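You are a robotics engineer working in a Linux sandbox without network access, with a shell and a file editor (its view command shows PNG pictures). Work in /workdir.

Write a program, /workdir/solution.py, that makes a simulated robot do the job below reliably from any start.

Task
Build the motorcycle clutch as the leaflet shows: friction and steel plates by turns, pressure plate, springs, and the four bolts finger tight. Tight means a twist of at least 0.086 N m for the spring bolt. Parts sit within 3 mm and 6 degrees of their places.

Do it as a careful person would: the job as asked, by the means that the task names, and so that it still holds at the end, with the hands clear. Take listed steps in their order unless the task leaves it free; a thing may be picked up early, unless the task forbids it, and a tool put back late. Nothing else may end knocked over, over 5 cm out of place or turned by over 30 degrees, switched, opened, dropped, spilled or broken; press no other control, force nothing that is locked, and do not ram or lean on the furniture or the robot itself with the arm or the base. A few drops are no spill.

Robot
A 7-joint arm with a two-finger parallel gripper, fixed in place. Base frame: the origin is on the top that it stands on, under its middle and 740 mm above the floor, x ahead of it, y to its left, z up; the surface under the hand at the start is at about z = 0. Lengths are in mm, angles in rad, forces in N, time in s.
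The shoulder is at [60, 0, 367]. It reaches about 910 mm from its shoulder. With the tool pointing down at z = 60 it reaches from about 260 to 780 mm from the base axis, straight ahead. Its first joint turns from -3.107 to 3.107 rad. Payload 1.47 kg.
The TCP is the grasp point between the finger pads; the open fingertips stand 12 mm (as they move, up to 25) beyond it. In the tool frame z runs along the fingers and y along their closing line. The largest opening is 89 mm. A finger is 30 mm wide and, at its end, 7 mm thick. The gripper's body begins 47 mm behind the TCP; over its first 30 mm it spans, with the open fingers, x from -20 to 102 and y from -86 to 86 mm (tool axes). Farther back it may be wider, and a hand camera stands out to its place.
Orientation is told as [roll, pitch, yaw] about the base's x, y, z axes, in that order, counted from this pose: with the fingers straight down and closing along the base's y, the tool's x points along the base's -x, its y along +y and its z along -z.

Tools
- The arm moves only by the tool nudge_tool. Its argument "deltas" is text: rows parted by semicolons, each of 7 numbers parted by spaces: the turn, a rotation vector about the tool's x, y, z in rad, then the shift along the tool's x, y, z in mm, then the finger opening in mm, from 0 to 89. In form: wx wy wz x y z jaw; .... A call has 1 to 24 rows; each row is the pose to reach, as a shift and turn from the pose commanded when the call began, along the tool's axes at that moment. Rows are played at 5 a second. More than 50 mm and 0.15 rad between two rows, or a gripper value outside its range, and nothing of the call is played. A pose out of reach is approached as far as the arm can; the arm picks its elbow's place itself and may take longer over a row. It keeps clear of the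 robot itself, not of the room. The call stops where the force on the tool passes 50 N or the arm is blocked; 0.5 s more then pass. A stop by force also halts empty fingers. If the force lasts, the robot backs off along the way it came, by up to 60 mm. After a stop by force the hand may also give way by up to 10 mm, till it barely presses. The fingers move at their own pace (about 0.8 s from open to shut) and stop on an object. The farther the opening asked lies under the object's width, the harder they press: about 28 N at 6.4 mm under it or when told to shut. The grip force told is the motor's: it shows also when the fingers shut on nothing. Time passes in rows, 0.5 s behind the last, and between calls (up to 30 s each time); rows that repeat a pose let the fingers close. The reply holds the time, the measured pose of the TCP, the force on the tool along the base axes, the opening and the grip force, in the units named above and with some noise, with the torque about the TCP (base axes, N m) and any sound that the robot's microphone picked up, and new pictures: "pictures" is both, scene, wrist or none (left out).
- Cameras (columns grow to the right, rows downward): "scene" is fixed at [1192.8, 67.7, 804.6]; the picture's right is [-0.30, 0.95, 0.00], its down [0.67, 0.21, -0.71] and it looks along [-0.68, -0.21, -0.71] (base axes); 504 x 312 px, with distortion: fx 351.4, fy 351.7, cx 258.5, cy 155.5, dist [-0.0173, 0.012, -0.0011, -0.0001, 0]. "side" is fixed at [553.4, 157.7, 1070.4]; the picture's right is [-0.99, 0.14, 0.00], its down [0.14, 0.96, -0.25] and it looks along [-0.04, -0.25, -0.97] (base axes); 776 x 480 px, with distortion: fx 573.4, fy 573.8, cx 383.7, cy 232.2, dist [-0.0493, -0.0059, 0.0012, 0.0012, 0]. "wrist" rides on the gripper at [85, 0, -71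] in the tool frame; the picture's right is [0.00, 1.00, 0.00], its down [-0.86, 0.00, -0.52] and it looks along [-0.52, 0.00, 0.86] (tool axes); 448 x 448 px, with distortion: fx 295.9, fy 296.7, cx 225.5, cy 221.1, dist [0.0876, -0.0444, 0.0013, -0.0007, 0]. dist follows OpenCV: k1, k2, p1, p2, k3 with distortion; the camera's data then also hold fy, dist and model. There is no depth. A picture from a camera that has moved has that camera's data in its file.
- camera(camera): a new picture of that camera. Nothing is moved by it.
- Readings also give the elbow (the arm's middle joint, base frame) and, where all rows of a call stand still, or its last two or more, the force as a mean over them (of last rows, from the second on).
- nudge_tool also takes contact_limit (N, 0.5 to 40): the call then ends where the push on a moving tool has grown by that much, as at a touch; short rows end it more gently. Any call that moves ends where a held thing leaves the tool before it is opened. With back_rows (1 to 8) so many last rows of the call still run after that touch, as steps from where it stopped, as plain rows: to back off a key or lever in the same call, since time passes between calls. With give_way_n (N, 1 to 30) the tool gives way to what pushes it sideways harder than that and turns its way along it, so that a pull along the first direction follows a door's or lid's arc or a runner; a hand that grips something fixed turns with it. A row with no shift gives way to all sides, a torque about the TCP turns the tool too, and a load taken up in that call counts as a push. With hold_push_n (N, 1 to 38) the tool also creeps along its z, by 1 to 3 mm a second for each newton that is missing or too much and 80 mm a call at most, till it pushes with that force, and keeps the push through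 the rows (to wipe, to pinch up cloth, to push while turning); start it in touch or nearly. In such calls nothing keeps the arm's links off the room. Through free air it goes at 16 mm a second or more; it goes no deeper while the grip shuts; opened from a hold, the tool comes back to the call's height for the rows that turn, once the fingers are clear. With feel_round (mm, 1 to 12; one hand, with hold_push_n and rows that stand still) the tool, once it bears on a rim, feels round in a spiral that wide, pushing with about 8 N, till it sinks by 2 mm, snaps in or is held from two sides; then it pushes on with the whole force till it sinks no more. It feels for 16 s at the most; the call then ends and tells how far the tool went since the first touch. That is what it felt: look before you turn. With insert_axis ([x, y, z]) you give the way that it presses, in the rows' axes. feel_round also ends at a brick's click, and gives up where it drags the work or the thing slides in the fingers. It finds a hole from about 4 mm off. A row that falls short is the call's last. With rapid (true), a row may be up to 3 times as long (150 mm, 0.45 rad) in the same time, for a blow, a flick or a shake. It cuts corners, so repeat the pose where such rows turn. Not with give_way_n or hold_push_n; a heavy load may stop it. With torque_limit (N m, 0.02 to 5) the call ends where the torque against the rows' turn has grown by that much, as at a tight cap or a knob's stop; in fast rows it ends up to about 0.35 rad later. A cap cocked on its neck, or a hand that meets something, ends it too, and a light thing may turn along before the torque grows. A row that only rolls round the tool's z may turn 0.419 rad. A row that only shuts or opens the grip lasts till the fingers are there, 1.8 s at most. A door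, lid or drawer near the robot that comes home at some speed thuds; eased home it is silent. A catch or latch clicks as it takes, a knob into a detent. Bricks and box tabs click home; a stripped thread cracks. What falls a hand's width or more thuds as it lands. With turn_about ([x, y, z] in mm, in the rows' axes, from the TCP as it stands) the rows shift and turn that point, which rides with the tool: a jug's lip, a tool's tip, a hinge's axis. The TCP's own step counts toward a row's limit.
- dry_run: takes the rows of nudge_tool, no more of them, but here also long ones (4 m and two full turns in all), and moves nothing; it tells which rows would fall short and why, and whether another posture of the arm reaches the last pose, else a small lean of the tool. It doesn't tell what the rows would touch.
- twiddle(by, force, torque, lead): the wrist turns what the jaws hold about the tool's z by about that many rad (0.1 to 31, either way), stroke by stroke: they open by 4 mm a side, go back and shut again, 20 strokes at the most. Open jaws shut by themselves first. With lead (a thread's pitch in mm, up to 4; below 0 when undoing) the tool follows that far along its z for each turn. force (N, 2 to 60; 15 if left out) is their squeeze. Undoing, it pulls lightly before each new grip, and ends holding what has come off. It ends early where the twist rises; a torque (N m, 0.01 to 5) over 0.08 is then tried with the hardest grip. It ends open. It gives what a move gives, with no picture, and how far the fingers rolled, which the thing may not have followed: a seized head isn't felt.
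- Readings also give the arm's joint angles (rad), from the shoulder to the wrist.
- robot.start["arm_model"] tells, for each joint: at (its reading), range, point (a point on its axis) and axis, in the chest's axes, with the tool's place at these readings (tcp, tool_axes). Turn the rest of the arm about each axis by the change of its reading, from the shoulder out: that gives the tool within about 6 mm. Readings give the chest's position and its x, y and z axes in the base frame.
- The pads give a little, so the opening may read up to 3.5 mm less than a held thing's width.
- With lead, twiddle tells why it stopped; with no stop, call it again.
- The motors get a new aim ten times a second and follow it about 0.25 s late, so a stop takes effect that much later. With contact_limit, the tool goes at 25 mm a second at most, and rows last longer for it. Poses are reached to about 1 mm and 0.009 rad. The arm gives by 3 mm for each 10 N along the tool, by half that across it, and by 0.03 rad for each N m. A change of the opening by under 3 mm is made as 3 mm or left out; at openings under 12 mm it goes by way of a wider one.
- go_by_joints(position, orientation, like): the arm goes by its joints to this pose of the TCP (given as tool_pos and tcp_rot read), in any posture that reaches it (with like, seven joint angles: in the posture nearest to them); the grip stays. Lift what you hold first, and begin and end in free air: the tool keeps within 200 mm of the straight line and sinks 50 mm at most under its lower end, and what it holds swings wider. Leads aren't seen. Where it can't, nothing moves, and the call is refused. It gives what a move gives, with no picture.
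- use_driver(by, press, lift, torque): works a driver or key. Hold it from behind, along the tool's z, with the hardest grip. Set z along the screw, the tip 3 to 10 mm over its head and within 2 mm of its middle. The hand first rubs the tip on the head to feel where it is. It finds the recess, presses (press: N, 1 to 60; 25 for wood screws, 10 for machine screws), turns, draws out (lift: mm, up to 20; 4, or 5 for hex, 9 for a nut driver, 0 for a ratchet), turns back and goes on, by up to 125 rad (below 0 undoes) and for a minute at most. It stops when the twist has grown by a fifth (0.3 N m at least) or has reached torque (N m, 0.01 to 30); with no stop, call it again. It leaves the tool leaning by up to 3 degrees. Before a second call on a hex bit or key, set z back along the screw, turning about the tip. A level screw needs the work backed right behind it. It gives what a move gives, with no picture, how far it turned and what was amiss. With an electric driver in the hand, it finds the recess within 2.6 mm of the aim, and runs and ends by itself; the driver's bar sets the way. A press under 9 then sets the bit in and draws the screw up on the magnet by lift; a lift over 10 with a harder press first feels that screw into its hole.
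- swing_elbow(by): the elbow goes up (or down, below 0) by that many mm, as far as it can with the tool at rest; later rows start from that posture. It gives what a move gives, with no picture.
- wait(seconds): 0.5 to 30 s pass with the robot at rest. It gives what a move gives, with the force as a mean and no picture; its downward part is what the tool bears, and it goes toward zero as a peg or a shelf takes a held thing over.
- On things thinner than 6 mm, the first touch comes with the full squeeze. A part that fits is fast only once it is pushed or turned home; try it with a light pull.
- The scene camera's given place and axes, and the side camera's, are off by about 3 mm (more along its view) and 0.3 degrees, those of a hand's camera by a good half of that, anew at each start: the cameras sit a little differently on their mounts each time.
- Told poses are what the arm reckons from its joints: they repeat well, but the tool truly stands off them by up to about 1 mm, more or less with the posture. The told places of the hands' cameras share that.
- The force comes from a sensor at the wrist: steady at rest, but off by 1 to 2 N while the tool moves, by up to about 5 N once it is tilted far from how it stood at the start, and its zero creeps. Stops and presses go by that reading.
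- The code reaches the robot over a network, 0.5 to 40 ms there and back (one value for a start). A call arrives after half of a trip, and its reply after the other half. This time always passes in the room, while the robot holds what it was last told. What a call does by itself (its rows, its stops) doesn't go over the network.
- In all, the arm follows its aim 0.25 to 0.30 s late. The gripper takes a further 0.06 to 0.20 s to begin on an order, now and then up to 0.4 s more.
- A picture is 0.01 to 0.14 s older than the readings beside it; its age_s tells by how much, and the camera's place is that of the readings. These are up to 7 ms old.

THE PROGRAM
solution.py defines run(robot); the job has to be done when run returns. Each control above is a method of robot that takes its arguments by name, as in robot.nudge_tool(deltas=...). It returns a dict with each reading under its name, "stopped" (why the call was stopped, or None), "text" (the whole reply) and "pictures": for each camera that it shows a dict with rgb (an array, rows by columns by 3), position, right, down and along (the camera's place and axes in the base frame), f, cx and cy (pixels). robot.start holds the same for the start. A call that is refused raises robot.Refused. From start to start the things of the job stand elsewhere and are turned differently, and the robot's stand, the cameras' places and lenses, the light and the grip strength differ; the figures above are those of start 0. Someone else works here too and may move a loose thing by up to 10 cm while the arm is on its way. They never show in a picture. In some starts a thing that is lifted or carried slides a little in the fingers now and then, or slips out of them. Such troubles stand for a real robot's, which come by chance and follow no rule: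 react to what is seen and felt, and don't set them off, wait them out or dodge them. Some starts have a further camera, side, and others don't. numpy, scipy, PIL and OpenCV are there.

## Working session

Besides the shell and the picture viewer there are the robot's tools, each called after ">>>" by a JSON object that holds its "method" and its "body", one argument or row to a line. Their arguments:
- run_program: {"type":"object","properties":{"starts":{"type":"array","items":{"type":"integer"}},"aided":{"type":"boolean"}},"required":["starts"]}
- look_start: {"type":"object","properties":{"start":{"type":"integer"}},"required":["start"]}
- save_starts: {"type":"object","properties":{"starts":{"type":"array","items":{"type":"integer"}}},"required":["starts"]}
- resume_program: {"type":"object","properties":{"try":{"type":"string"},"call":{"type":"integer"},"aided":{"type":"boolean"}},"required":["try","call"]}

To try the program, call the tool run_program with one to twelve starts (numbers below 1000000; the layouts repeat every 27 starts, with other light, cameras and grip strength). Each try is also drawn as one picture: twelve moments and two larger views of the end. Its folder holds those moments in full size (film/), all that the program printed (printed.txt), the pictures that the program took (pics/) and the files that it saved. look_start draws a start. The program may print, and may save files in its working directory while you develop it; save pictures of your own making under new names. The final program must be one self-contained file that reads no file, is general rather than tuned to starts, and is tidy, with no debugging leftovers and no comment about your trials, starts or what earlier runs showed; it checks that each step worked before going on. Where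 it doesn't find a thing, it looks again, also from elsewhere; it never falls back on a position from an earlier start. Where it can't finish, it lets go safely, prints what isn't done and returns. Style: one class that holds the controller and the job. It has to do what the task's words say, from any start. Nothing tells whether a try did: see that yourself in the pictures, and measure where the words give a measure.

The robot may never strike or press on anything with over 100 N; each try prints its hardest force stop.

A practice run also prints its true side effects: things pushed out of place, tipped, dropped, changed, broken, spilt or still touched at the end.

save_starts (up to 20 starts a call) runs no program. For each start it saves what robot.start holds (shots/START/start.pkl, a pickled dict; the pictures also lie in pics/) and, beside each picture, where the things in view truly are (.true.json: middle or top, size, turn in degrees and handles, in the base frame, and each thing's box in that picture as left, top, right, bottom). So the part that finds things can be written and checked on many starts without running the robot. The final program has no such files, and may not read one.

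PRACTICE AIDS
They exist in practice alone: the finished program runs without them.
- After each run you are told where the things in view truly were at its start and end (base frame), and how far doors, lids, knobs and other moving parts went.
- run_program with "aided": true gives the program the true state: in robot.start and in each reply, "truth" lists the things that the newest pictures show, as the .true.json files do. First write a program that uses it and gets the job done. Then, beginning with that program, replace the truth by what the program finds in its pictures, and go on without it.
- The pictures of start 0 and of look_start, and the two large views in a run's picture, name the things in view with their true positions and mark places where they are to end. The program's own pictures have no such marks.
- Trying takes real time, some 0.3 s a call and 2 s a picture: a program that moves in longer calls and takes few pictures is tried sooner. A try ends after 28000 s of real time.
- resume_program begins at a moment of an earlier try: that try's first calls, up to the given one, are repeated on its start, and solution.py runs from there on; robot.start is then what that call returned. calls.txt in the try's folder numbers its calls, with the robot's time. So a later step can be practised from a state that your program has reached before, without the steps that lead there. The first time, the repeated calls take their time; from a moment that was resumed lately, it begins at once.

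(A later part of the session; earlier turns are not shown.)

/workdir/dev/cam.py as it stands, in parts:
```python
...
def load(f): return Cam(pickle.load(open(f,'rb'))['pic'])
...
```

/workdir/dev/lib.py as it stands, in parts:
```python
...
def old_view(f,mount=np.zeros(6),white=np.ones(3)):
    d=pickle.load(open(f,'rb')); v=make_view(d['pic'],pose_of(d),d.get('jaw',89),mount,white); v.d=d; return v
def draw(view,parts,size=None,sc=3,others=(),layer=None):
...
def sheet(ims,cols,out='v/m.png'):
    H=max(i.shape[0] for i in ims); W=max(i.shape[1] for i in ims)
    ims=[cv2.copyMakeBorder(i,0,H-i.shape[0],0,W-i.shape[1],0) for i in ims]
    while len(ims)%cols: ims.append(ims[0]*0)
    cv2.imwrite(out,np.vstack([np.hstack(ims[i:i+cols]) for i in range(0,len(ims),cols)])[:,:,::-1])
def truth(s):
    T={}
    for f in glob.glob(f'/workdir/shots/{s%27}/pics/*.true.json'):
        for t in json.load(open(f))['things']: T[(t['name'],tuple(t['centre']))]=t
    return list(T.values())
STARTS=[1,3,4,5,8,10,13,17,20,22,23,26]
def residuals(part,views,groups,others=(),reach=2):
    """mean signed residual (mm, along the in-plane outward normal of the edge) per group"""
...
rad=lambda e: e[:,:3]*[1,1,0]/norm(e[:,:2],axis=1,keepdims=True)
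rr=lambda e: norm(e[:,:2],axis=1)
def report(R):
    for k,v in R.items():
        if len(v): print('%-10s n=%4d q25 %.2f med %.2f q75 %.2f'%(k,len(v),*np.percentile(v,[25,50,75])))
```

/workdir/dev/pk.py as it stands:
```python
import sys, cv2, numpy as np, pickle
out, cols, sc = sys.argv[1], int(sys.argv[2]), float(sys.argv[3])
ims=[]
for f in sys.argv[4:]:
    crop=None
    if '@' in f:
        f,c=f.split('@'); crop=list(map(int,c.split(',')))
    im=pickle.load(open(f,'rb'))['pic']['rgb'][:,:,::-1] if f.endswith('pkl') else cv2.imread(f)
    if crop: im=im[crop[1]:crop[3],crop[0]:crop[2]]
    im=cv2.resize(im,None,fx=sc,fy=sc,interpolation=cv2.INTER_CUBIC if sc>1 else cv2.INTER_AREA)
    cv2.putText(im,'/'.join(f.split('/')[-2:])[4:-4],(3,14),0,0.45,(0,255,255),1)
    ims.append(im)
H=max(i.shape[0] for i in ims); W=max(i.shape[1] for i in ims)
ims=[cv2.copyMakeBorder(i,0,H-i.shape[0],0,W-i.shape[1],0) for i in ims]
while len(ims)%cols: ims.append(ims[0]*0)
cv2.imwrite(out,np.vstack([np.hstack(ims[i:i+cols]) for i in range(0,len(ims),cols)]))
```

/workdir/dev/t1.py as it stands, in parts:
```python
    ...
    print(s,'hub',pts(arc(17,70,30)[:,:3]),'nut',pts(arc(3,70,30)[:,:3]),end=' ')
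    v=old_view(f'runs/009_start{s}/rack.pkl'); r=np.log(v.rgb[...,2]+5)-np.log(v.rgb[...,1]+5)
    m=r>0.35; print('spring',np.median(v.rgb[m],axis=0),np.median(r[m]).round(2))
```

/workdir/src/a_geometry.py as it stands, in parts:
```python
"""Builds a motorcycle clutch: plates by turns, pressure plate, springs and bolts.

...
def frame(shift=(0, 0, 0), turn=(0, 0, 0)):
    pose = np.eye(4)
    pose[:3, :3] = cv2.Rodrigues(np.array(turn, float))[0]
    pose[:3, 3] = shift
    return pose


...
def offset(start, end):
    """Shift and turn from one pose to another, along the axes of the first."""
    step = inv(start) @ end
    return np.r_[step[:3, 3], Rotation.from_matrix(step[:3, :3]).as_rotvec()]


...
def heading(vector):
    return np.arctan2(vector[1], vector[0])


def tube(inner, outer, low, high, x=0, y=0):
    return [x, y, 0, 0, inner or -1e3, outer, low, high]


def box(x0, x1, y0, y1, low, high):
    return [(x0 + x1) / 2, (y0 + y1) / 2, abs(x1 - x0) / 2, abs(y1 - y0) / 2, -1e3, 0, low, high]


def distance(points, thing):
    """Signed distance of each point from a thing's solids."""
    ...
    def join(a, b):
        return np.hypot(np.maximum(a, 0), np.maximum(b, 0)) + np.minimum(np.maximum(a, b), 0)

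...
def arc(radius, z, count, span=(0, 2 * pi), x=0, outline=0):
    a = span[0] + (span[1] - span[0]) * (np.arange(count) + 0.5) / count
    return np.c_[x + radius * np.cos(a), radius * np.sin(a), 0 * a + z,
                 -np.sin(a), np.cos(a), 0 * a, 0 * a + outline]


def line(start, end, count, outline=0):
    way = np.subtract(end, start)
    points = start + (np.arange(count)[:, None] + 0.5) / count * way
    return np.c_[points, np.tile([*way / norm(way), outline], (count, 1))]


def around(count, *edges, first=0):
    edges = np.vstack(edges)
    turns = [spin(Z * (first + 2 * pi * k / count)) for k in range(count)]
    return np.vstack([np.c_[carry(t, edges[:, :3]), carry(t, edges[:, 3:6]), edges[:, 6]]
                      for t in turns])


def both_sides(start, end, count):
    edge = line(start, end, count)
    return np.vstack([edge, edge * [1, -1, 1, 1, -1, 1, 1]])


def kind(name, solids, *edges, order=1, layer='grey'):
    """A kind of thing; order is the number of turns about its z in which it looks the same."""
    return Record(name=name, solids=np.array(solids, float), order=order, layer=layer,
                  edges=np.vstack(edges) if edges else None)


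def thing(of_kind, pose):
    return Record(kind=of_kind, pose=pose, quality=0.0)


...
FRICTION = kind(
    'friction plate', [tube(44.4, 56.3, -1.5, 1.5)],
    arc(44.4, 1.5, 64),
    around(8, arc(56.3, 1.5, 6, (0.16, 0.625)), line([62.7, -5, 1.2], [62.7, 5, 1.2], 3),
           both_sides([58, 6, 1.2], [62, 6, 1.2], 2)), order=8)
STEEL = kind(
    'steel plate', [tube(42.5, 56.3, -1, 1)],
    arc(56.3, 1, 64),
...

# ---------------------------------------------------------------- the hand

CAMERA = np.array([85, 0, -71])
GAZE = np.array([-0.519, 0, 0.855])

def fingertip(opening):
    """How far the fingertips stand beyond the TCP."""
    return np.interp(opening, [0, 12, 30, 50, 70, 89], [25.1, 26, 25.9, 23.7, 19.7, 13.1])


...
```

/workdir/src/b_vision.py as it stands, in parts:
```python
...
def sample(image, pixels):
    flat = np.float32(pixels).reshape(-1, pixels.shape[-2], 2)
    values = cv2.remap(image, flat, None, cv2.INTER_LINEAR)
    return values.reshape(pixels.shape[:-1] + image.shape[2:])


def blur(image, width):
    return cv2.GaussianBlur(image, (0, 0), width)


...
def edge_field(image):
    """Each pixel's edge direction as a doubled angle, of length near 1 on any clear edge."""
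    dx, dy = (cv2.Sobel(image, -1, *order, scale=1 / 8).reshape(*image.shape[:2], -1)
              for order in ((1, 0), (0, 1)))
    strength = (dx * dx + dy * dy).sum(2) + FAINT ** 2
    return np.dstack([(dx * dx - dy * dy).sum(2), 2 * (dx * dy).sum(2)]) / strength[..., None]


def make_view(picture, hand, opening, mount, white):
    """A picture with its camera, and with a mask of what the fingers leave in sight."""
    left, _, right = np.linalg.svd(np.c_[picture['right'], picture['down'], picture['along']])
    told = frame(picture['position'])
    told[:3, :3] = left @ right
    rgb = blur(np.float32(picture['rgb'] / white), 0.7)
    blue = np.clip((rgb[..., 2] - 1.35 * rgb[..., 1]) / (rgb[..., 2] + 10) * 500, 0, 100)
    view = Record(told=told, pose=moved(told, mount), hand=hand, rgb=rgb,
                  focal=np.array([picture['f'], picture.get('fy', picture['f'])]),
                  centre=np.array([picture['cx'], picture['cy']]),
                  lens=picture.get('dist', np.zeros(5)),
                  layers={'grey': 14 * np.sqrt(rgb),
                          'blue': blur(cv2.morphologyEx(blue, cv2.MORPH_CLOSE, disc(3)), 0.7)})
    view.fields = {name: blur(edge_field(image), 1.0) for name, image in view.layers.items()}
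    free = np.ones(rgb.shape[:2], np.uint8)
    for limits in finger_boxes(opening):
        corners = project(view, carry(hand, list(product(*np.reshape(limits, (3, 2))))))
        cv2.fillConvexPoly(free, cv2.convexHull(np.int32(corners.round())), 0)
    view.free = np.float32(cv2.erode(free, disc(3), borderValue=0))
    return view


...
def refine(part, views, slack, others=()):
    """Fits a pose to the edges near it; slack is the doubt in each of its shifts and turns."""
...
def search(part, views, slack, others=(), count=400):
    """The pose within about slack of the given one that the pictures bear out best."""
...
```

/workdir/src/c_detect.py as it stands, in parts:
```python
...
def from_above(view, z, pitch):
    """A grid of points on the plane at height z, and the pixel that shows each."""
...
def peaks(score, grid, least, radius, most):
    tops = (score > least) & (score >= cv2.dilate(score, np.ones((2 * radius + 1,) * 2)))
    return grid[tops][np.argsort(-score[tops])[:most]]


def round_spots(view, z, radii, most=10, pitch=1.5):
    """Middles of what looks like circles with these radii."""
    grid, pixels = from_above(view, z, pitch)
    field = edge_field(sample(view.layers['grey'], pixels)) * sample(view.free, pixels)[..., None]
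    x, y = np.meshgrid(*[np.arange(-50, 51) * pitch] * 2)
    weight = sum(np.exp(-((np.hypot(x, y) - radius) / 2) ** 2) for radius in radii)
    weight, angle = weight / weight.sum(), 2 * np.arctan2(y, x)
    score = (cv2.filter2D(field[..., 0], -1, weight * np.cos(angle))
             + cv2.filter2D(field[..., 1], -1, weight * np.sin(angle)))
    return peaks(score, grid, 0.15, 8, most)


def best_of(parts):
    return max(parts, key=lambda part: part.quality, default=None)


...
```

View /workdir/v/m2.png

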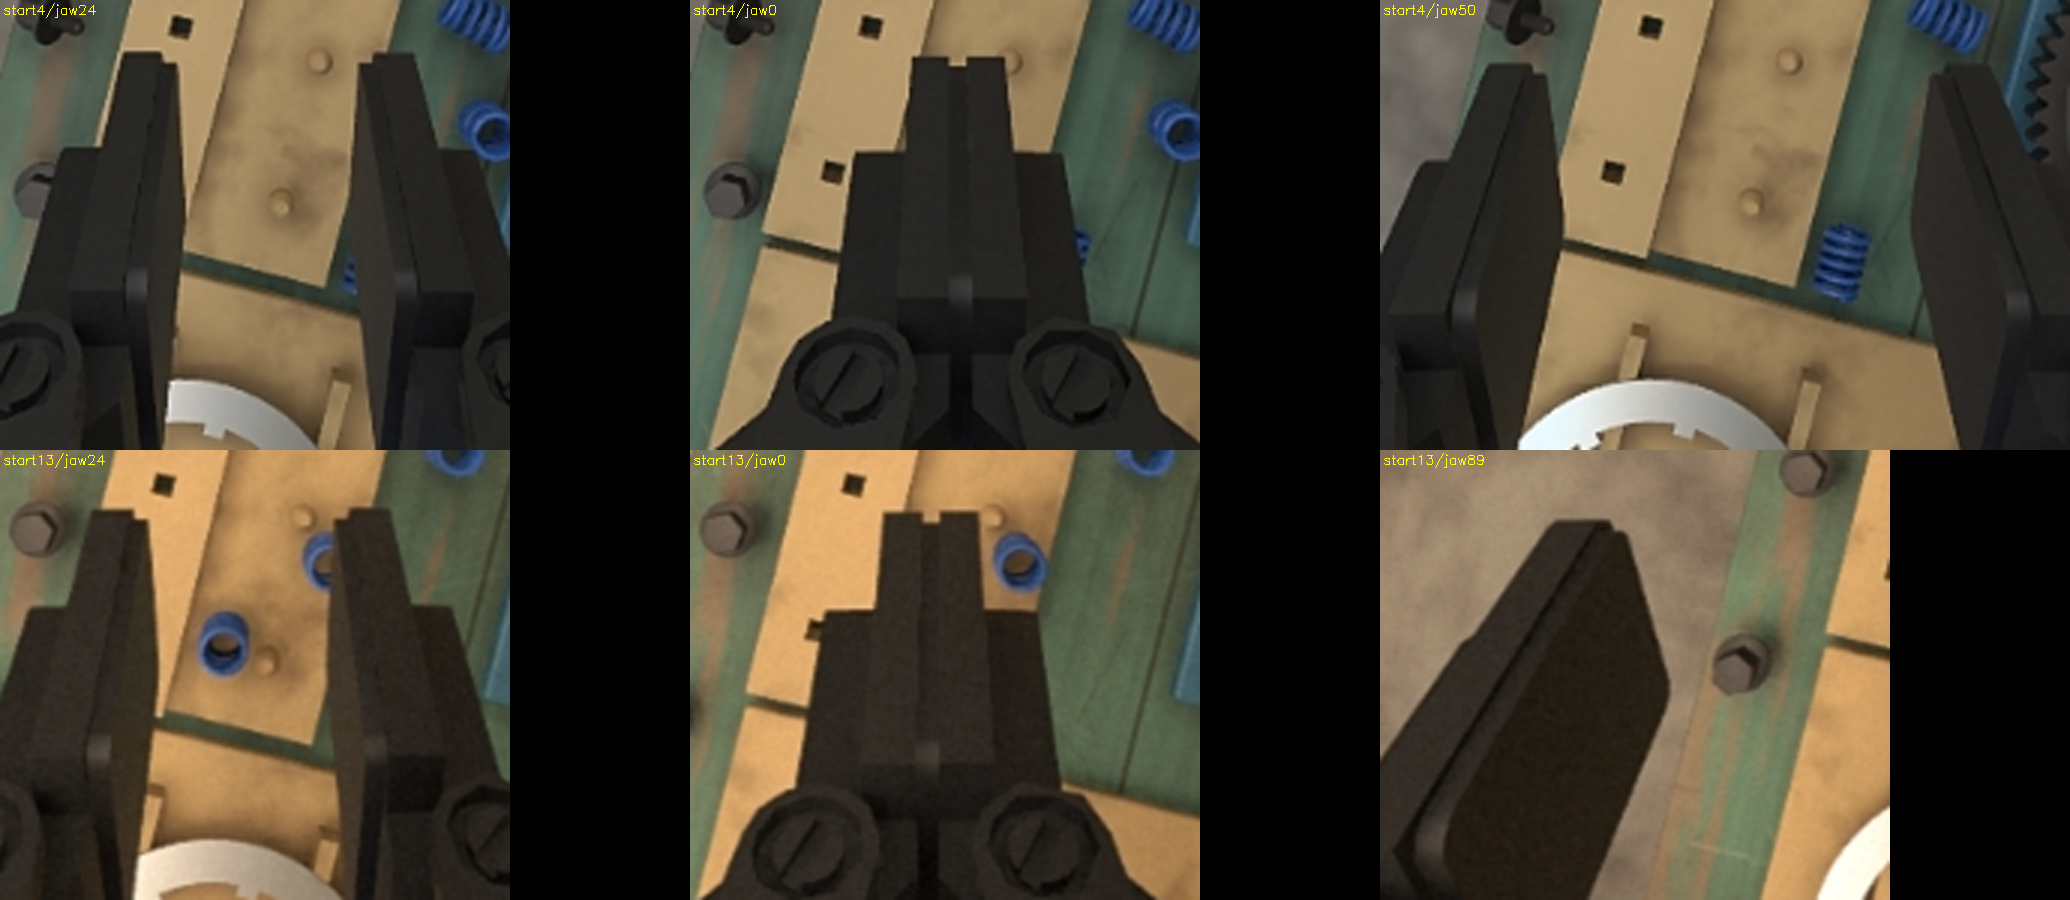

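```bash
cd /workdir; cat > dev/t5.py <<'EOF'
exec(open('dev/lib.py').read())
cal=pickle.load(open('dev/cal.pkl','rb'))
def fk(w):
    t=fingertip(w); g=w/2
    return kind('f',[box(0,1,0,1,-300,-299)],both_sides([14,g+2.5,t-1],[14,g+6,t-1],4),both_sides([15,g+7,t-13],[15,g+7,t-4],6),both_sides([-11,g,t-1],[11,g,t-1],8))
for name in ('jaw24','jaw50','jaw89'):
  for usecal in (0,1):
    out=[]
    for s in STARTS:
        v=old_view(f'runs/009_start{s}/{name}.pkl',cal[s][1]*usecal); v.free[:]=1
        f=thing(fk(v.d['jaw']),v.hand); sl=np.array([3,3,3,0,0,0])
        f=search(f,[v],sl); f=refine(f,[v],[3,3,3,0.01,0,0.01]); o=offset(v.hand,f.pose); out.append(np.r_[o[:3],o[:3]@[.75,0,.66],np.degrees(o[3:]),f.quality])
    out=np.array(out); print(name,usecal,'mean',out.mean(0),'std',out.std(0))
sheet([draw(v,[f],None,2)],1)
EOF
python3 dev/t5.py
```

```text
jaw24 0 mean [ 1.48 -0.26 -1.94 -0.17  0.13  0.    0.05  0.66] std [1.1  1.37 2.14 1.19 0.11 0.   0.1  0.02]
jaw24 1 mean [ 1.   -0.11 -1.75 -0.41  0.1   0.    0.03  0.66] std [0.33 0.32 0.35 0.29 0.1  0.   0.11 0.02]
jaw50 0 mean [ 1.58 -0.26 -2.21 -0.27  0.07  0.    0.01  0.63] std [0.99 1.38 2.15 1.21 0.13 0.   0.11 0.03]
jaw50 1 mean [ 1.1  -0.12 -2.   -0.49  0.04  0.   -0.    0.63] std [0.31 0.32 0.31 0.3  0.11 0.   0.12 0.03]
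jaw89 0 mean [ 1.57 -0.29 -2.35 -0.37  0.05  0.    0.01  0.66] std [0.88 1.36 2.03 1.19 0.13 0.   0.11 0.03]
jaw89 1 mean [ 1.1  -0.13 -2.14 -0.59  0.01  0.    0.01  0.66] std [0.22 0.33 0.43 0.34 0.11 0.   0.11 0.03]
```

```bash
cd /workdir; cat >> src/c_detect.py <<'EOF'


LYING = np.array([2, 2, 2, 0.03, 0.03, 0.03])
LOOSE = np.array([4, 4, 4, 0.1, 0.1, 0.1])


def find_plates(views, kinds, z=18, others=()):
    """Plates of these kinds at about that height, each as the kind that fits it best."""
    found = []
    for spot in (spot for view in views for spot in round_spots(view, z, (56,))):
        if all(norm(spot - part.pose[:3, 3]) > 25 for part in found):
            guesses = [search(thing(of_kind, frame(spot)), views, [3, 3, 3, 0.04, 0.04, pi / of_kind.order],
                              others) for of_kind in kinds]
            found.append(best_of(refine(guess, views, LYING, others) for guess in guesses))
    return found
EOF
cat > dev/t6.py <<'EOF'
exec(open('dev/lib.py').read())
cal=pickle.load(open('dev/cal.pkl','rb')); ims=[]; RES={}
def side(e):
    a=np.arctan2(e[:,1],e[:,0]); d=(a+pi/8)%(pi/4)-pi/8; return np.c_[-np.sin(a),np.cos(a),0*a]*np.sign(d)[:,None]
isarc=lambda e: abs((rad(e)*e[:,3:6]).sum(1))<.3
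band=lambda a,b: (lambda e:(rr(e)>a)&(rr(e)<b)&isarc(e),rad)
G={'friction plate':{'f in':band(40,46),'f out':band(55,58),'f tab':band(61,65),'f side':(lambda e:~isarc(e),side)},'steel plate':{'s in':band(41.5,46),'s out':band(55,58),'s tooth':band(30,41),'s side':(lambda e:~isarc(e),side)},'pressure plate':{'p out':band(50,60),'p boss':band(5,12)}}
for s in STARTS:
    V=[old_view(f,*cal[s][1:]) for f in sorted(glob.glob(f'runs/009_start{s}/board?.pkl'))+[f'runs/009_start{s}/rack.pkl']]; t=time.time()
    F=find_plates(V,[FRICTION,STEEL,PRESSURE],others=[thing(BASKET,cal[s][0])]); T=truth(s); line_=[]
    for f in F:
        k=min(T,key=lambda t:norm(np.array(t['centre'])[:2]-f.pose[:2,3])); e=f.pose[:3,3]-k['centre']
        if norm(e)<10:
            dy=(np.degrees(heading(f.pose[:3,0]))-k['yaw']+180/f.kind.order)%(360/f.kind.order)-180/f.kind.order
            line_.append('%s%s %.2f(%.1f %.1f %.1f|%.0f)'%(f.kind.name[0],'' if k['name']==f.kind.name else '!!',f.quality,*e,dy))
            for n,v in residuals(f,V,G[f.kind.name]).items(): RES.setdefault(n,[]).extend(v)
        else: line_.append('x%.2f'%f.quality)
    print(s,'%.1fs'%(time.time()-t),' '.join(line_))
report(RES)
EOF
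python3 dev/t6.py
```

```text
1 2.8s s 0.59(-0.5 1.6 2.4|0) s 0.64(-0.7 0.7 0.9|-0) p 0.67(-0.5 0.6 -4.9|0) s 0.50(-0.4 1.0 0.9|-1) x0.00 x0.14 x0.10 f!! 0.14(-3.7 -1.2 -2.0|1) x0.15 x0.17 x0.19 x0.00 x0.15
3 4.8s s 0.58(-0.7 -0.7 1.2|-0) p 0.64(0.4 0.4 -2.6|0) s 0.50(-0.2 -1.0 2.3|0) s 0.43(-0.6 -0.6 -0.3|0) x0.13 x0.19 x0.16 x0.11 x0.20 x0.21 x0.00 x0.18 x0.16 x0.21 x0.18 x0.10 x0.13 x0.14 x0.13
4 5.2s s 0.64(0.3 0.2 1.7|-0) s 0.58(1.4 0.7 1.8|-0) p 0.65(0.3 0.3 -3.1|1) s 0.43(0.3 0.6 2.4|-0) x0.00 x0.18 x0.48 x0.16 x0.19 x0.20 x0.18 x0.20 x0.15 x0.17 x0.18 x0.18 x0.18 x0.18 x0.08 x0.11 x0.12
5 5.5s s 0.57(-0.6 0.6 0.7|-0) s 0.63(-0.6 0.6 0.9|0) p 0.62(0.3 1.5 -3.2|-0) s 0.40(0.2 1.5 0.7|-0) x0.00 x0.39 x0.14 x0.19 x0.20 x0.17 x0.21 x0.17 x0.19 x0.17 x0.10 x0.18 x0.16 x0.15 x0.10 x0.11
8 4.5s s 0.64(-0.5 -0.8 1.5|-0) s 0.61(-0.8 -0.9 1.8|-0) p 0.67(0.4 -1.7 -4.2|-0) s 0.45(0.5 -0.4 0.5|-1) x0.00 x0.19 x0.15 x0.14 x0.19 x0.20 x0.24 x0.15 x0.14 x0.17 x0.18 x0.15 x0.12 x0.15
10 5.0s s 0.65(-0.3 -0.7 1.0|0) s 0.60(0.9 -0.4 2.7|0) p 0.65(2.9 -0.7 0.1|0) s 0.45(0.7 0.0 1.3|-0) x0.00 x0.15 x0.35 x0.13 x0.15 x0.20 x0.21 x0.17 x0.19 x0.19 x0.17 x0.17 x0.16 x0.16 x0.10 x0.18
13 5.3s s 0.61(-0.7 0.2 0.5|-0) s 0.60(-0.4 -0.5 1.5|0) p 0.63(-0.3 -0.5 -4.0|1) s 0.41(0.2 0.7 1.9|-0) x0.21 x0.00 x0.50 x0.15 x0.18 x0.20 x0.20 x0.16 x0.18 x0.18 x0.20 x0.16 x0.11 x0.16 x0.14 x0.10 x0.16
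17 4.8s s 0.65(0.1 0.8 1.0|-0) s 0.57(0.8 0.0 1.9|0) p 0.64(1.3 1.2 -3.3|-1) s 0.43(0.7 0.9 1.0|-0) x0.30 x0.21 x0.00 x0.20 x0.17 x0.19 x0.18 x0.21 x0.17 x0.18 x0.16 x0.11 x0.12 x0.16 x0.15
20 4.8s s 0.64(0.3 0.2 0.7|0) s 0.60(0.9 0.2 0.5|0) p 0.64(1.6 1.1 -2.7|0) s 0.41(1.0 0.4 0.1|0) x0.00 x0.16 x0.17 x0.20 x0.20 x0.18 x0.19 x0.16 x0.17 x0.18 x0.18 x0.10 x0.15 x0.15
22 4.7s s 0.52(0.4 4.0 1.1|-1) s 0.49(0.7 5.0 2.5|-0) p 0.62(0.2 5.6 -3.6|-0) s 0.38(-0.3 4.3 -0.5|-0) x0.00 x0.18 x0.17 x0.20 x0.20 x0.15 x0.20 x0.16 x0.17 x0.16 x0.16 x0.12 x0.13 x0.17 x0.13
23 4.9s s 0.64(0.5 -0.3 1.2|-1) s 0.55(1.1 0.1 1.9|-0) p 0.65(2.2 1.8 -2.5|0) s 0.43(1.4 1.0 2.2|-0) x0.00 x0.42 x0.12 x0.19 x0.20 x0.18 x0.21 x0.18 x0.15 x0.17 x0.21 x0.17 x0.10 x0.14 x0.11
26 4.9s s 0.60(1.3 -0.2 1.3|-0) s 0.57(1.6 0.1 1.9|0) p 0.62(1.1 1.4 -2.3|0) s 0.40(1.4 0.9 1.3|-0) x0.00 x0.19 x0.10 x0.14 x0.20 x0.20 x0.20 x0.18 x0.18 x0.19 x0.15 x0.17 x0.17 x0.10 x0.14
s in       n=2207 q25 -0.19 med 0.01 q75 0.20
s out      n=2880 q25 -0.02 med 0.16 q75 0.37
s tooth    n=1084 q25 -0.46 med -0.16 q75 0.07
s side     n=1401 q25 -0.22 med -0.00 q75 0.27
p out      n= 762 q25 -0.90 med -0.23 q75 0.16
p boss     n= 177 q25 -0.45 med -0.17 q75 0.06
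f in       n=  47 q25 -0.94 med 0.11 q75 1.50
f out      n=  29 q25 -1.55 med -0.21 q75 0.52
f tab      n=  14 q25 -0.07 med 0.34 q75 1.08
f side     n=  23 q25 -0.06 med 0.23 q75 0.93
```

```bash
cd /workdir; python3 - <<'EOF'
import pickle,numpy as np
for s in (22,3):
  for n in ('first','rack','board0','board1','cal0','cal4'):
    d=pickle.load(open(f'runs/009_start{s}/{n}.pkl','rb')); print(s,n,d['p'],d['q'],d['pic'].get('age_s'))
EOF
ls runs/005_start3/*.pkl runs/006_start3/*.pkl runs/007_start3/*.pkl runs/008_start3/*.pkl | sed 's/runs.//; s/_start3//; s/.pkl//' | tr '\n' ' '; python3 dev/pk.py v/m2.png 3 3.5 runs/004_start3/f0.pkl@120,120,330,330 runs/009_start4/rack.pkl@230,0,400,130 runs/009_start13/board1.pkl@150,70,390,320 | head
```

```text
22 first [4.404e+02 3.000e-01 4.535e+02] [0.002, -0.796, 0.0, 2.573, -0.002, 0.766, 0.002] 0.036
22 rack [483.2 186.2 206.9] [0.209, 0.019, 0.147, 2.548, -1.028, 0.182, 1.306] 0.036
22 board0 [303.7 107.9 316.5] [0.412, -1.119, 0.009, 2.971, 0.005, 0.937, 0.003] 0.027
22 board1 [672.3  87.2 309.6] [0.187, 0.199, -0.042, 2.143, 0.044, 0.154, -0.04] 0.038
22 cal0 [482.   16.2 226.6] [0.026, -0.182, 0.014, 2.8, 0.007, 0.023, -0.002] 0.039
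22 cal4 [472.7  41.8 202.6] [0.026, 0.016, 0.073, 2.417, 0.002, 0.709, -2.456] 0.029
3 first [439.9   0.  453.1] [0.0, -0.799, 0.0, 2.58, 0.002, 0.761, -0.005] 0.03
3 rack [483.2 186.2 206.5] [0.209, 0.019, 0.15, 2.548, -1.014, 0.187, 1.292] 0.042
3 board0 [304.  107.2 316.5] [0.41, -1.114, 0.003, 2.965, 0.005, 0.941, -0.009] 0.041
3 board1 [672.4  87.2 309.8] [0.178, 0.199, -0.035, 2.143, 0.026, 0.152, -0.021] 0.053
3 cal0 [481.8  15.7 226.6] [0.016, -0.182, 0.024, 2.801, 0.003, 0.021, 0.002] 0.037
3 cal4 [473.2  42.  202.7] [0.012, 0.016, 0.087, 2.417, 0.003, 0.707, -2.45] 0.049
005/i0 005/i1 005/i2 005/i3 005/i3s 005/i4 005/j0 005/j12 005/j30 005/j50 005/j70 005/j89 005/p0 005/p1 005/p2 005/p3 005/p3s 005/p4 006/fa 006/fb 006/fc 006/fd 006/sa 006/sb 006/sc 006/sd 006/t0 006/t1 006/t2 006/t3 006/t4 007/pp0 007/pp1 007/pp2 007/pp3 007/pp4 007/pp5 007/r0b 007/r0d 007/r1b 007/r1d 007/r2b 007/r2d 007/r3b 007/r3d 007/r4b 007/r4d 007/r5b 007/r5d 007/r6b 007/r6d 008/b0a 008/b0b 008/b0c 008/b0d 008/b0e 008/b0f 008/b1a 008/b1b 008/b1c 008/b1d 008/b1e 008/b1f 008/s0a 008/s0b 008/s0c 008/s0d 008/s0e 008/s1a 008/s1b 008/s1c 008/s1d 008/s1e 
```

View /workdir/v/m2.png

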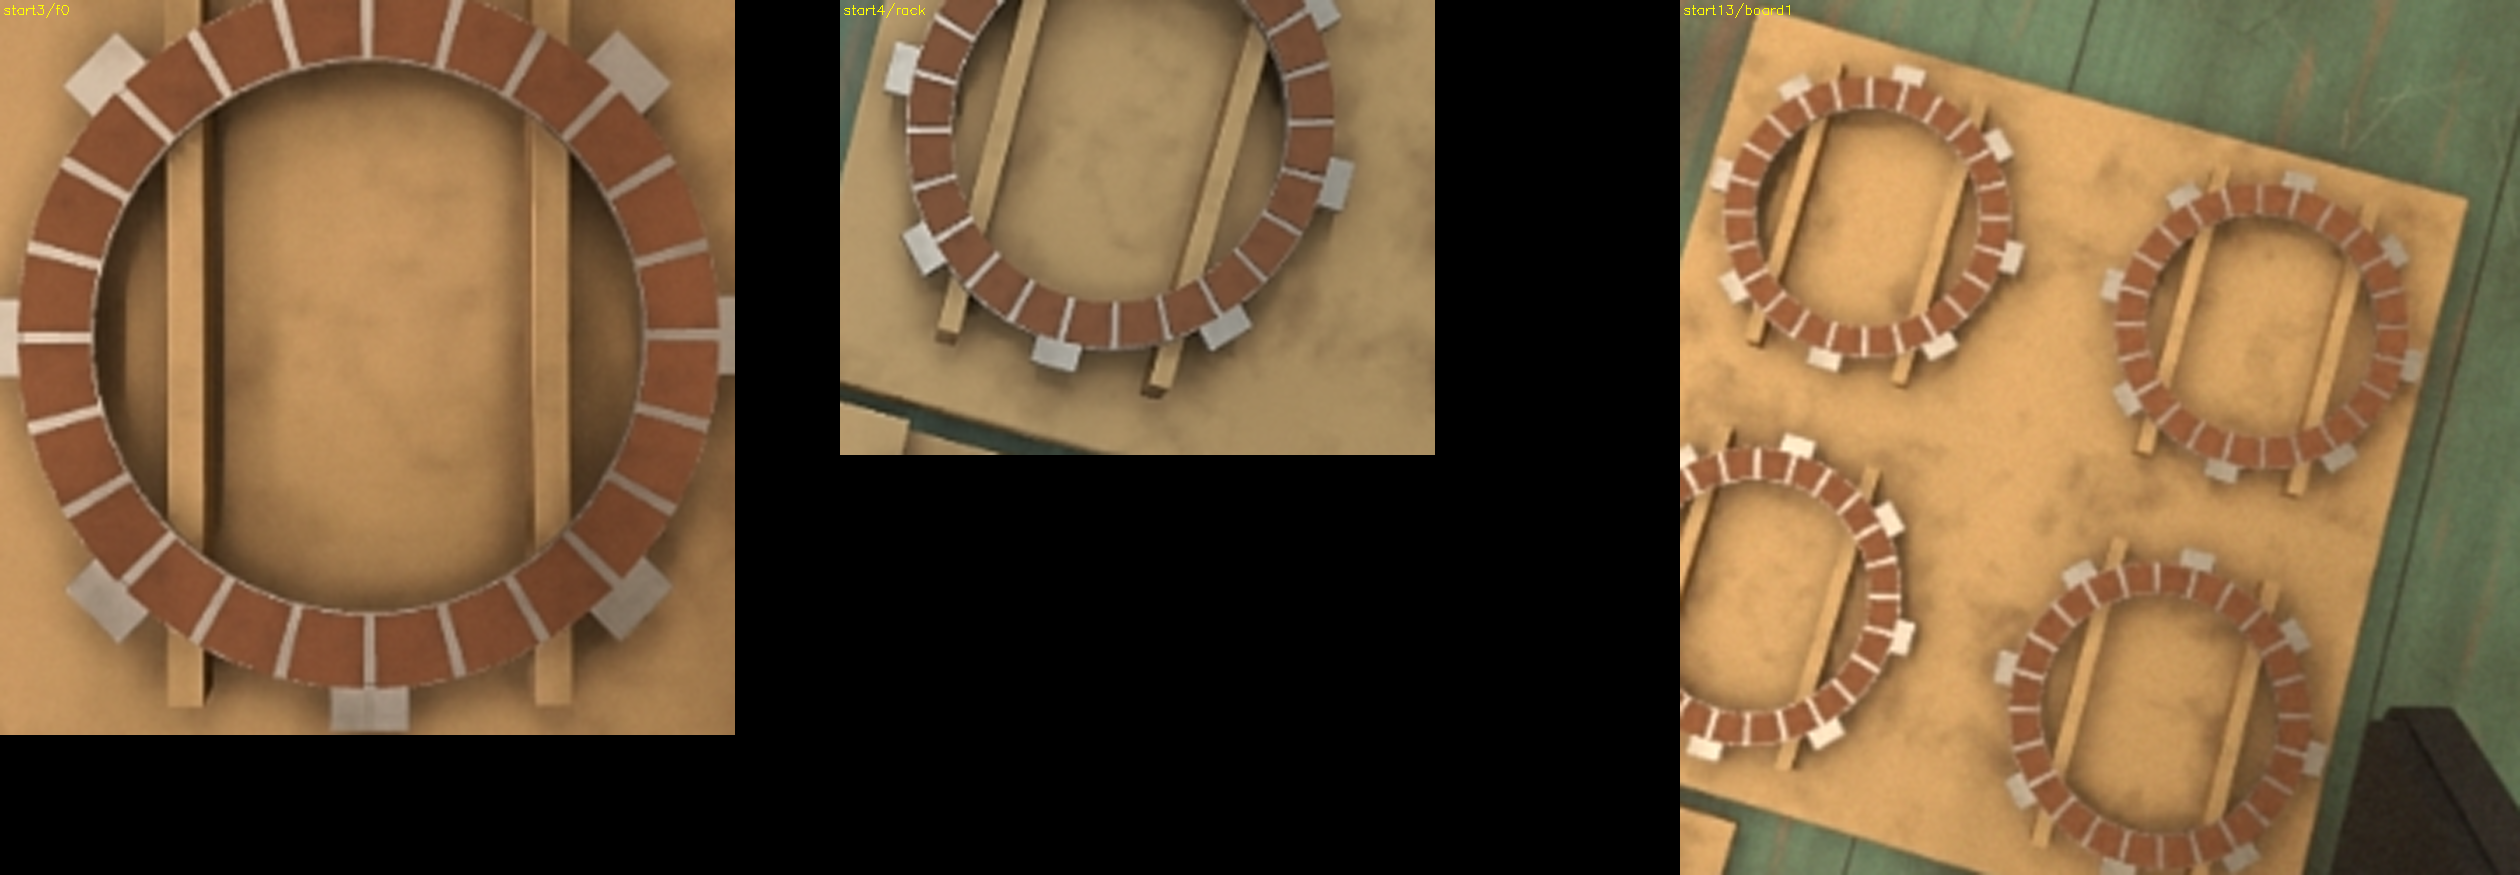

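```bash
cd /workdir; python3 - <<'EOF'
s=open('/workdir/src/a_geometry.py').read()
s=s.replace("""    arc(44.4, 1.5, 64),
    around(8, arc(56.3, 1.5, 6, (0.16, 0.625)), line([62.7, -5, 1.2], [62.7, 5, 1.2], 3),
           both_sides([58, 6, 1.2], [62, 6, 1.2], 2)), order=8)""","""    around(24, *(arc(radius, 1.5, 2, (0.05, 0.21)) for radius in (44.6, 56)),
           both_sides([49, 0.9, 1.5], [52, 0.9, 1.5], 1)),
    around(8, line([62.7, -5, 1.2], [62.7, 5, 1.2], 3),
           both_sides([57.5, 6, 1.2], [62, 6, 1.2], 3)), order=8)""")
s=s.replace("layer='grey'","layer='colour'")
open('/workdir/src/a_geometry.py','w').write(s)
s=open('/workdir/src/b_vision.py').read()
s=s.replace("""layers={'grey': 14 * np.sqrt(rgb),""","""layers={'colour': np.sqrt(rgb) @ np.float32([[8, 36, 0], [8, -36, 16], [8, 0, -16]]),""")
open('/workdir/src/b_vision.py','w').write(s)
s=open('/workdir/src/c_detect.py').read()
s=s.replace("edge_field(sample(view.layers['grey'], pixels))","edge_field(blur(sample(view.layers['colour'], pixels), 1))")
open('/workdir/src/c_detect.py','w').write(s)
EOF
sed -i "s/'f side':(lambda e:~isarc(e),side)/'f side':(lambda e:~isarc(e)\&(rr(e)>55),side)/; s/else: line_.append('x%.2f'%f.quality)/elif f.quality>.24: line_.append('x%s%.2f'%(f.kind.name[0],f.quality)+str(f.pose[:3,3].round()))/" dev/t6.py;  python3 dev/t3.py | tail -9 | cut -c1-130;  python3 dev/t6.py
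```

```text
20 [ 478.83 -100.93    0.16] 134.91 0.78 [-1.69 -0.21  2.8 ] [-0.07  0.09  0.01] 1.1 [0.26 0.1  0.11 0.18 0.21 0.16]
22 [511.89  15.68   0.13] -0.53 0.75 [-0.61 -1.28  3.89] [-0.17  0.16 -0.  ] 1.1 [0.33 0.12 0.19 0.25 0.48 0.33]
23 [510.44 116.94  -0.04] 0.09 0.77 [ 0.42  1.03 -1.87] [-0.05  0.08  0.01] 1.1 [0.08 0.06 0.07 0.04 0.2  0.21]
26 [510.9  116.26   0.02] 0.02 0.77 [-1.34  1.18 -3.46] [ 0.04  0.12 -0.  ] 1.1 [0.22 0.13 0.07 0.05 0.1  0.08]
wall out   n=2965 q25 -0.07 med 0.01 q75 0.11
wall in    n=2748 q25 -0.12 med -0.02 q75 0.07
slot       n=1077 q25 -0.26 med -0.10 q75 0.02
bore       n=2874 q25 -0.17 med 0.03 q75 0.23
nut        n=1725 q25 -0.09 med 0.03 q75 0.16
1 3.1s s 0.60(-0.4 1.2 1.3|0) s 0.66(-0.7 0.7 0.9|-0) p 0.70(-0.5 0.5 -5.0|0) s 0.56(-0.4 1.0 0.8|-0) p!! 0.17(-6.2 1.6 -2.1|34)
3 6.0s s 0.60(-0.8 -0.7 0.8|-1) p 0.67(0.4 0.2 -2.8|0) s 0.53(-0.0 -1.0 2.6|0) s 0.50(-0.6 -0.7 -0.4|0) f 0.51(-0.5 -2.3 0.8|0)
4 5.3s s 0.66(0.3 0.2 1.7|-0) s 0.58(1.3 0.8 1.4|-0) p 0.69(0.3 0.3 -3.2|1) s 0.52(0.3 0.4 1.9|-0) xp0.45[  5. -48.  19.] f 0.52(0.2 -2.2 1.1|-0)
5 5.9s s 0.59(-0.3 0.4 1.6|-0) s 0.65(-0.6 0.6 0.9|-0) p 0.67(1.0 1.2 -1.8|-0) s 0.49(0.2 1.5 0.8|-0) xp0.38[-14.   7.  20.] xp0.25[168.  25.  16.] xp0.24[ 664. -487.   20.] f 0.49(-0.1 1.2 -0.7|0)
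8 5.1s s 0.65(-0.5 -0.8 1.5|-0) s 0.62(-0.8 -0.9 1.8|-0) p 0.69(0.4 -1.7 -4.0|-0) s 0.53(0.4 -0.5 0.6|-1) xp0.26[823. 357.  20.]
10 5.7s s 0.66(-0.3 -0.7 1.0|0) s 0.60(0.5 -0.1 1.7|-0) p 0.70(0.9 -0.1 -3.9|-0) s 0.53(0.7 0.0 1.0|-0) xp0.33[-11.   6.  20.] xp0.33[ 473. -210.   17.]
13 5.5s s 0.62(-0.7 0.2 0.3|-0) s 0.60(-0.2 -0.5 2.0|0) p 0.67(0.1 -0.3 -3.1|1) s 0.50(0.2 0.7 1.5|-0) xs0.31[530.  99.  20.] xp0.50[  3. -51.  19.] f 0.49(-0.5 1.9 0.7|0)
17 5.1s s 0.66(0.1 0.8 0.9|-0) s 0.59(0.7 0.1 1.6|0) p 0.68(1.1 0.9 -3.8|-0) s 0.51(0.7 0.9 0.8|-0) xp0.50[-15. -20.  14.] f 0.51(-0.6 0.4 0.4|-0)
20 5.1s s 0.65(0.3 0.2 0.6|0) s 0.61(1.2 -0.0 1.5|0) p 0.68(1.2 1.3 -3.6|0) s 0.50(1.5 0.8 1.9|-0) p!! 0.16(-7.8 -4.9 2.3|-30)
22 5.6s s 0.53(0.4 3.9 1.0|-1) p 0.66(0.7 5.9 -2.4|-0) s 0.52(0.7 5.0 2.5|-0) s 0.47(-0.3 4.8 1.3|-1) f 0.49(1.4 -2.7 0.7|-1)
23 5.3s s 0.65(0.5 -0.3 1.2|-1) s 0.57(1.1 0.1 2.0|-0) p 0.69(2.5 1.7 -2.3|1) s 0.51(1.3 0.8 1.6|-0) xp0.44[  4. -52.  14.]
26 5.6s s 0.61(1.3 -0.3 1.0|-0) s 0.57(1.3 0.0 1.2|-0) s 0.49(1.4 0.8 1.1|-0) p 0.67(0.5 0.8 -3.9|1) xp0.33[532.  95.  21.] xp0.24[865.  73.  21.] f 0.49(1.1 -1.0 0.9|0)
s in       n=2215 q25 -0.19 med 0.00 q75 0.19
s out      n=2901 q25 -0.02 med 0.16 q75 0.37
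s tooth    n=1119 q25 -0.43 med -0.13 q75 0.10
s side     n=1449 q25 -0.22 med -0.01 q75 0.25
p out      n= 859 q25 -0.83 med -0.19 q75 0.22
p boss     n= 208 q25 -0.48 med -0.22 q75 0.05
f in       n= 335 q25 -0.55 med 0.02 q75 0.35
f out      n= 334 q25 -0.31 med -0.10 q75 0.09
f tab      n= 168 q25 0.05 med 0.15 q75 0.42
f side     n= 336 q25 0.08 med 0.27 q75 0.44
```

```bash
cd /workdir; python3 - <<'EOF'
s=open('/workdir/src/c_detect.py').read()
s=s.replace("edge_field(blur(sample(view.layers['colour'], pixels), 1))","edge_field(cv2.medianBlur(sample(view.layers['colour'], pixels), 5))")
s=s.replace("""        if all(norm(spot - part.pose[:3, 3]) > 25 for part in found):""","""        if (all(norm(spot - part.pose[:3, 3]) > 25 for part in found)
                and all(distance(spot, other) > 0 for other in others)):""")
s=s.replace("return peaks(score, grid, 0.15, 8, most)","return peaks(score, grid, 0.2, 8, most)")
open('/workdir/src/c_detect.py','w').write(s)
s=open('/workdir/src/a_geometry.py').read()
s=s.replace("""

# ---------------------------------------------------------------- the hand
""","""STAND = kind('stand', [box(-160, 140, -125, 205, 70, 100), tube(0, 75, 100, 430, x=60)])


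# ---------------------------------------------------------------- the hand
""")
open('/workdir/src/a_geometry.py','w').write(s)
EOF
sed -i "s/others=\[thing(BASKET,cal\[s\]\[0\])\]/others=[thing(BASKET,cal[s][0]),thing(STAND,frame())]/" dev/t6.py;  python3 dev/t6.py
```

```text
1 3.0s s 0.60(-0.4 1.2 1.3|0) s 0.66(-0.7 0.7 0.9|-0) p 0.70(-0.5 0.5 -5.0|0) s 0.56(-0.4 1.0 0.8|-0) p!! 0.17(-6.2 1.6 -2.1|34)
3 4.3s s 0.60(-0.8 -0.7 0.8|-1) s 0.50(-0.6 -0.7 -0.4|0) p 0.67(0.4 0.2 -2.8|0) s 0.53(-0.1 -1.0 2.4|0) xp0.45[  50. -149.   16.] f 0.51(-0.5 -2.3 0.8|0) f 0.57(-0.2 -1.8 2.1|-0) f 0.62(-0.1 -2.3 1.0|-0)
4 4.8s s 0.66(0.3 0.2 1.7|-0) s 0.52(0.3 0.4 1.9|-0) p 0.69(0.3 0.3 -3.2|1) s 0.58(1.3 0.8 1.4|-0) f 0.52(0.2 -2.2 1.1|-0)
5 6.2s s 0.65(-0.6 0.6 0.9|-0) s 0.59(-0.3 0.4 1.6|-0) p 0.67(1.0 1.2 -1.8|-0) s 0.49(0.2 1.5 0.8|-0) xp0.25[170.  25.  19.] f 0.49(-0.1 1.2 -0.7|0) xp0.24[ 664. -487.   20.]
8 4.5s s 0.62(-0.8 -0.9 1.8|-0) s 0.65(-0.5 -0.8 1.5|-0) p 0.69(0.4 -1.7 -4.0|-0) s 0.53(0.4 -0.5 0.6|-1) xp0.44[  47. -130.   20.] f 0.51(-0.0 -0.2 0.1|-0)
10 5.9s s 0.66(-0.3 -0.7 1.0|0) s 0.60(0.5 -0.1 1.7|-0) p 0.70(0.9 -0.1 -3.9|-0) s 0.53(0.7 0.0 1.0|-0) f 0.50(-0.6 0.1 0.3|0) f 0.61(-0.1 -0.2 0.3|-0)
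13 6.4s s 0.62(-0.7 0.2 0.3|-0) s 0.60(-0.2 -0.5 2.0|0) s 0.50(0.2 0.7 1.5|-0) p 0.67(0.1 -0.3 -3.1|1) f 0.49(-0.5 1.9 0.7|0) f 0.60(-0.8 1.2 0.4|0)
17 5.8s s 0.66(0.1 0.8 0.9|-0) s 0.59(0.7 0.1 1.6|0) p 0.68(1.1 0.9 -3.8|-0) s 0.51(0.7 0.9 0.8|-0) f 0.51(-0.6 0.4 0.4|-0)
20 5.2s s 0.65(0.3 0.2 0.6|0) s 0.61(1.2 -0.0 1.5|0) p 0.68(1.2 1.3 -3.6|0) s 0.50(1.5 0.8 1.9|-0) f 0.48(0.7 1.1 1.3|-0) f 0.60(0.8 0.5 0.9|-0)
22 5.1s s 0.53(0.4 3.9 1.0|-1) s 0.47(-0.3 4.8 1.3|-1) p 0.66(0.7 5.9 -2.4|-0) s 0.52(0.7 5.0 2.5|-0) f 0.49(1.4 -2.7 0.7|-1)
23 5.8s s 0.65(0.5 -0.3 1.2|-1) s 0.57(1.1 0.1 2.0|-0) s 0.51(1.3 0.8 1.6|-0) p 0.69(2.5 1.7 -2.3|1) f 0.51(0.6 -0.0 0.8|0) f 0.62(0.6 -0.1 0.4|-0)
26 6.1s s 0.61(1.3 -0.3 1.0|-0) s 0.49(1.4 0.8 1.1|-0) s 0.57(1.3 0.0 1.2|-0) p 0.67(0.5 0.8 -3.9|1) f 0.49(1.1 -1.0 0.9|0) xp0.24[866.  73.  20.] xp0.24[676. 284.  16.]
s in       n=2215 q25 -0.19 med 0.00 q75 0.19
s out      n=2901 q25 -0.02 med 0.16 q75 0.37
s tooth    n=1119 q25 -0.43 med -0.13 q75 0.10
s side     n=1450 q25 -0.22 med -0.02 q75 0.25
p out      n= 810 q25 -0.78 med -0.18 q75 0.21
p boss     n= 194 q25 -0.48 med -0.22 q75 0.04
f in       n=1016 q25 -0.59 med 0.03 q75 0.52
f out      n=1001 q25 -0.42 med -0.15 q75 0.10
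f tab      n= 499 q25 0.02 med 0.18 q75 0.43
f side     n=1004 q25 0.07 med 0.28 q75 0.49
```

```bash
cd /workdir; cat > dev/t7.py <<'EOF'
exec(open('dev/lib.py').read())
cal=pickle.load(open('dev/cal.pkl','rb')); ims=[]
for s in (4,8):
    v=old_view(f'runs/009_start{s}/board1.pkl',*cal[s][1:])
    grid,px=from_above(v,18,1.5); L=sample(v.layers['colour'],px); M=cv2.medianBlur(L,5); F=edge_field(M)
    ims+=[np.clip(M*[.6,2,2]+[0,128,128],0,255).astype(np.uint8)[100:480,100:480],np.clip(np.dstack([F*127+128,norm(F,axis=2)*255]),0,255).astype(np.uint8)[100:480,100:480]]
    print(round_spots(v,18,(56,)))
sheet([cv2.resize(i,None,fx=1.3,fy=1.3) for i in ims],4)
EOF
python3 dev/t7.py
```

```text
[[851.78  94.19  18.  ]
 [674.78  95.69  18.  ]
 [514.28 128.69  18.  ]
 [676.28 278.69  18.  ]
 [676.28 254.69  18.  ]
 [866.78  82.19  18.  ]
 [835.28  82.19  18.  ]
 [695.78  94.19  18.  ]
 [832.28 253.19  18.  ]
 [496.28  92.69  18.  ]]
[[ 537.92  131.4    18.  ]
 [  45.92 -129.6    18.  ]
 [ 354.92  153.9    18.  ]
 [ 374.42  -30.6    18.  ]
 [ 374.42   -6.6    18.  ]
 [  -3.58  -18.6    18.  ]
 [ 546.92  152.4    18.  ]
 [ 485.42  -42.6    18.  ]
 [ 339.92  -20.1    18.  ]
 [ 183.92  -29.1    18.  ]]
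```

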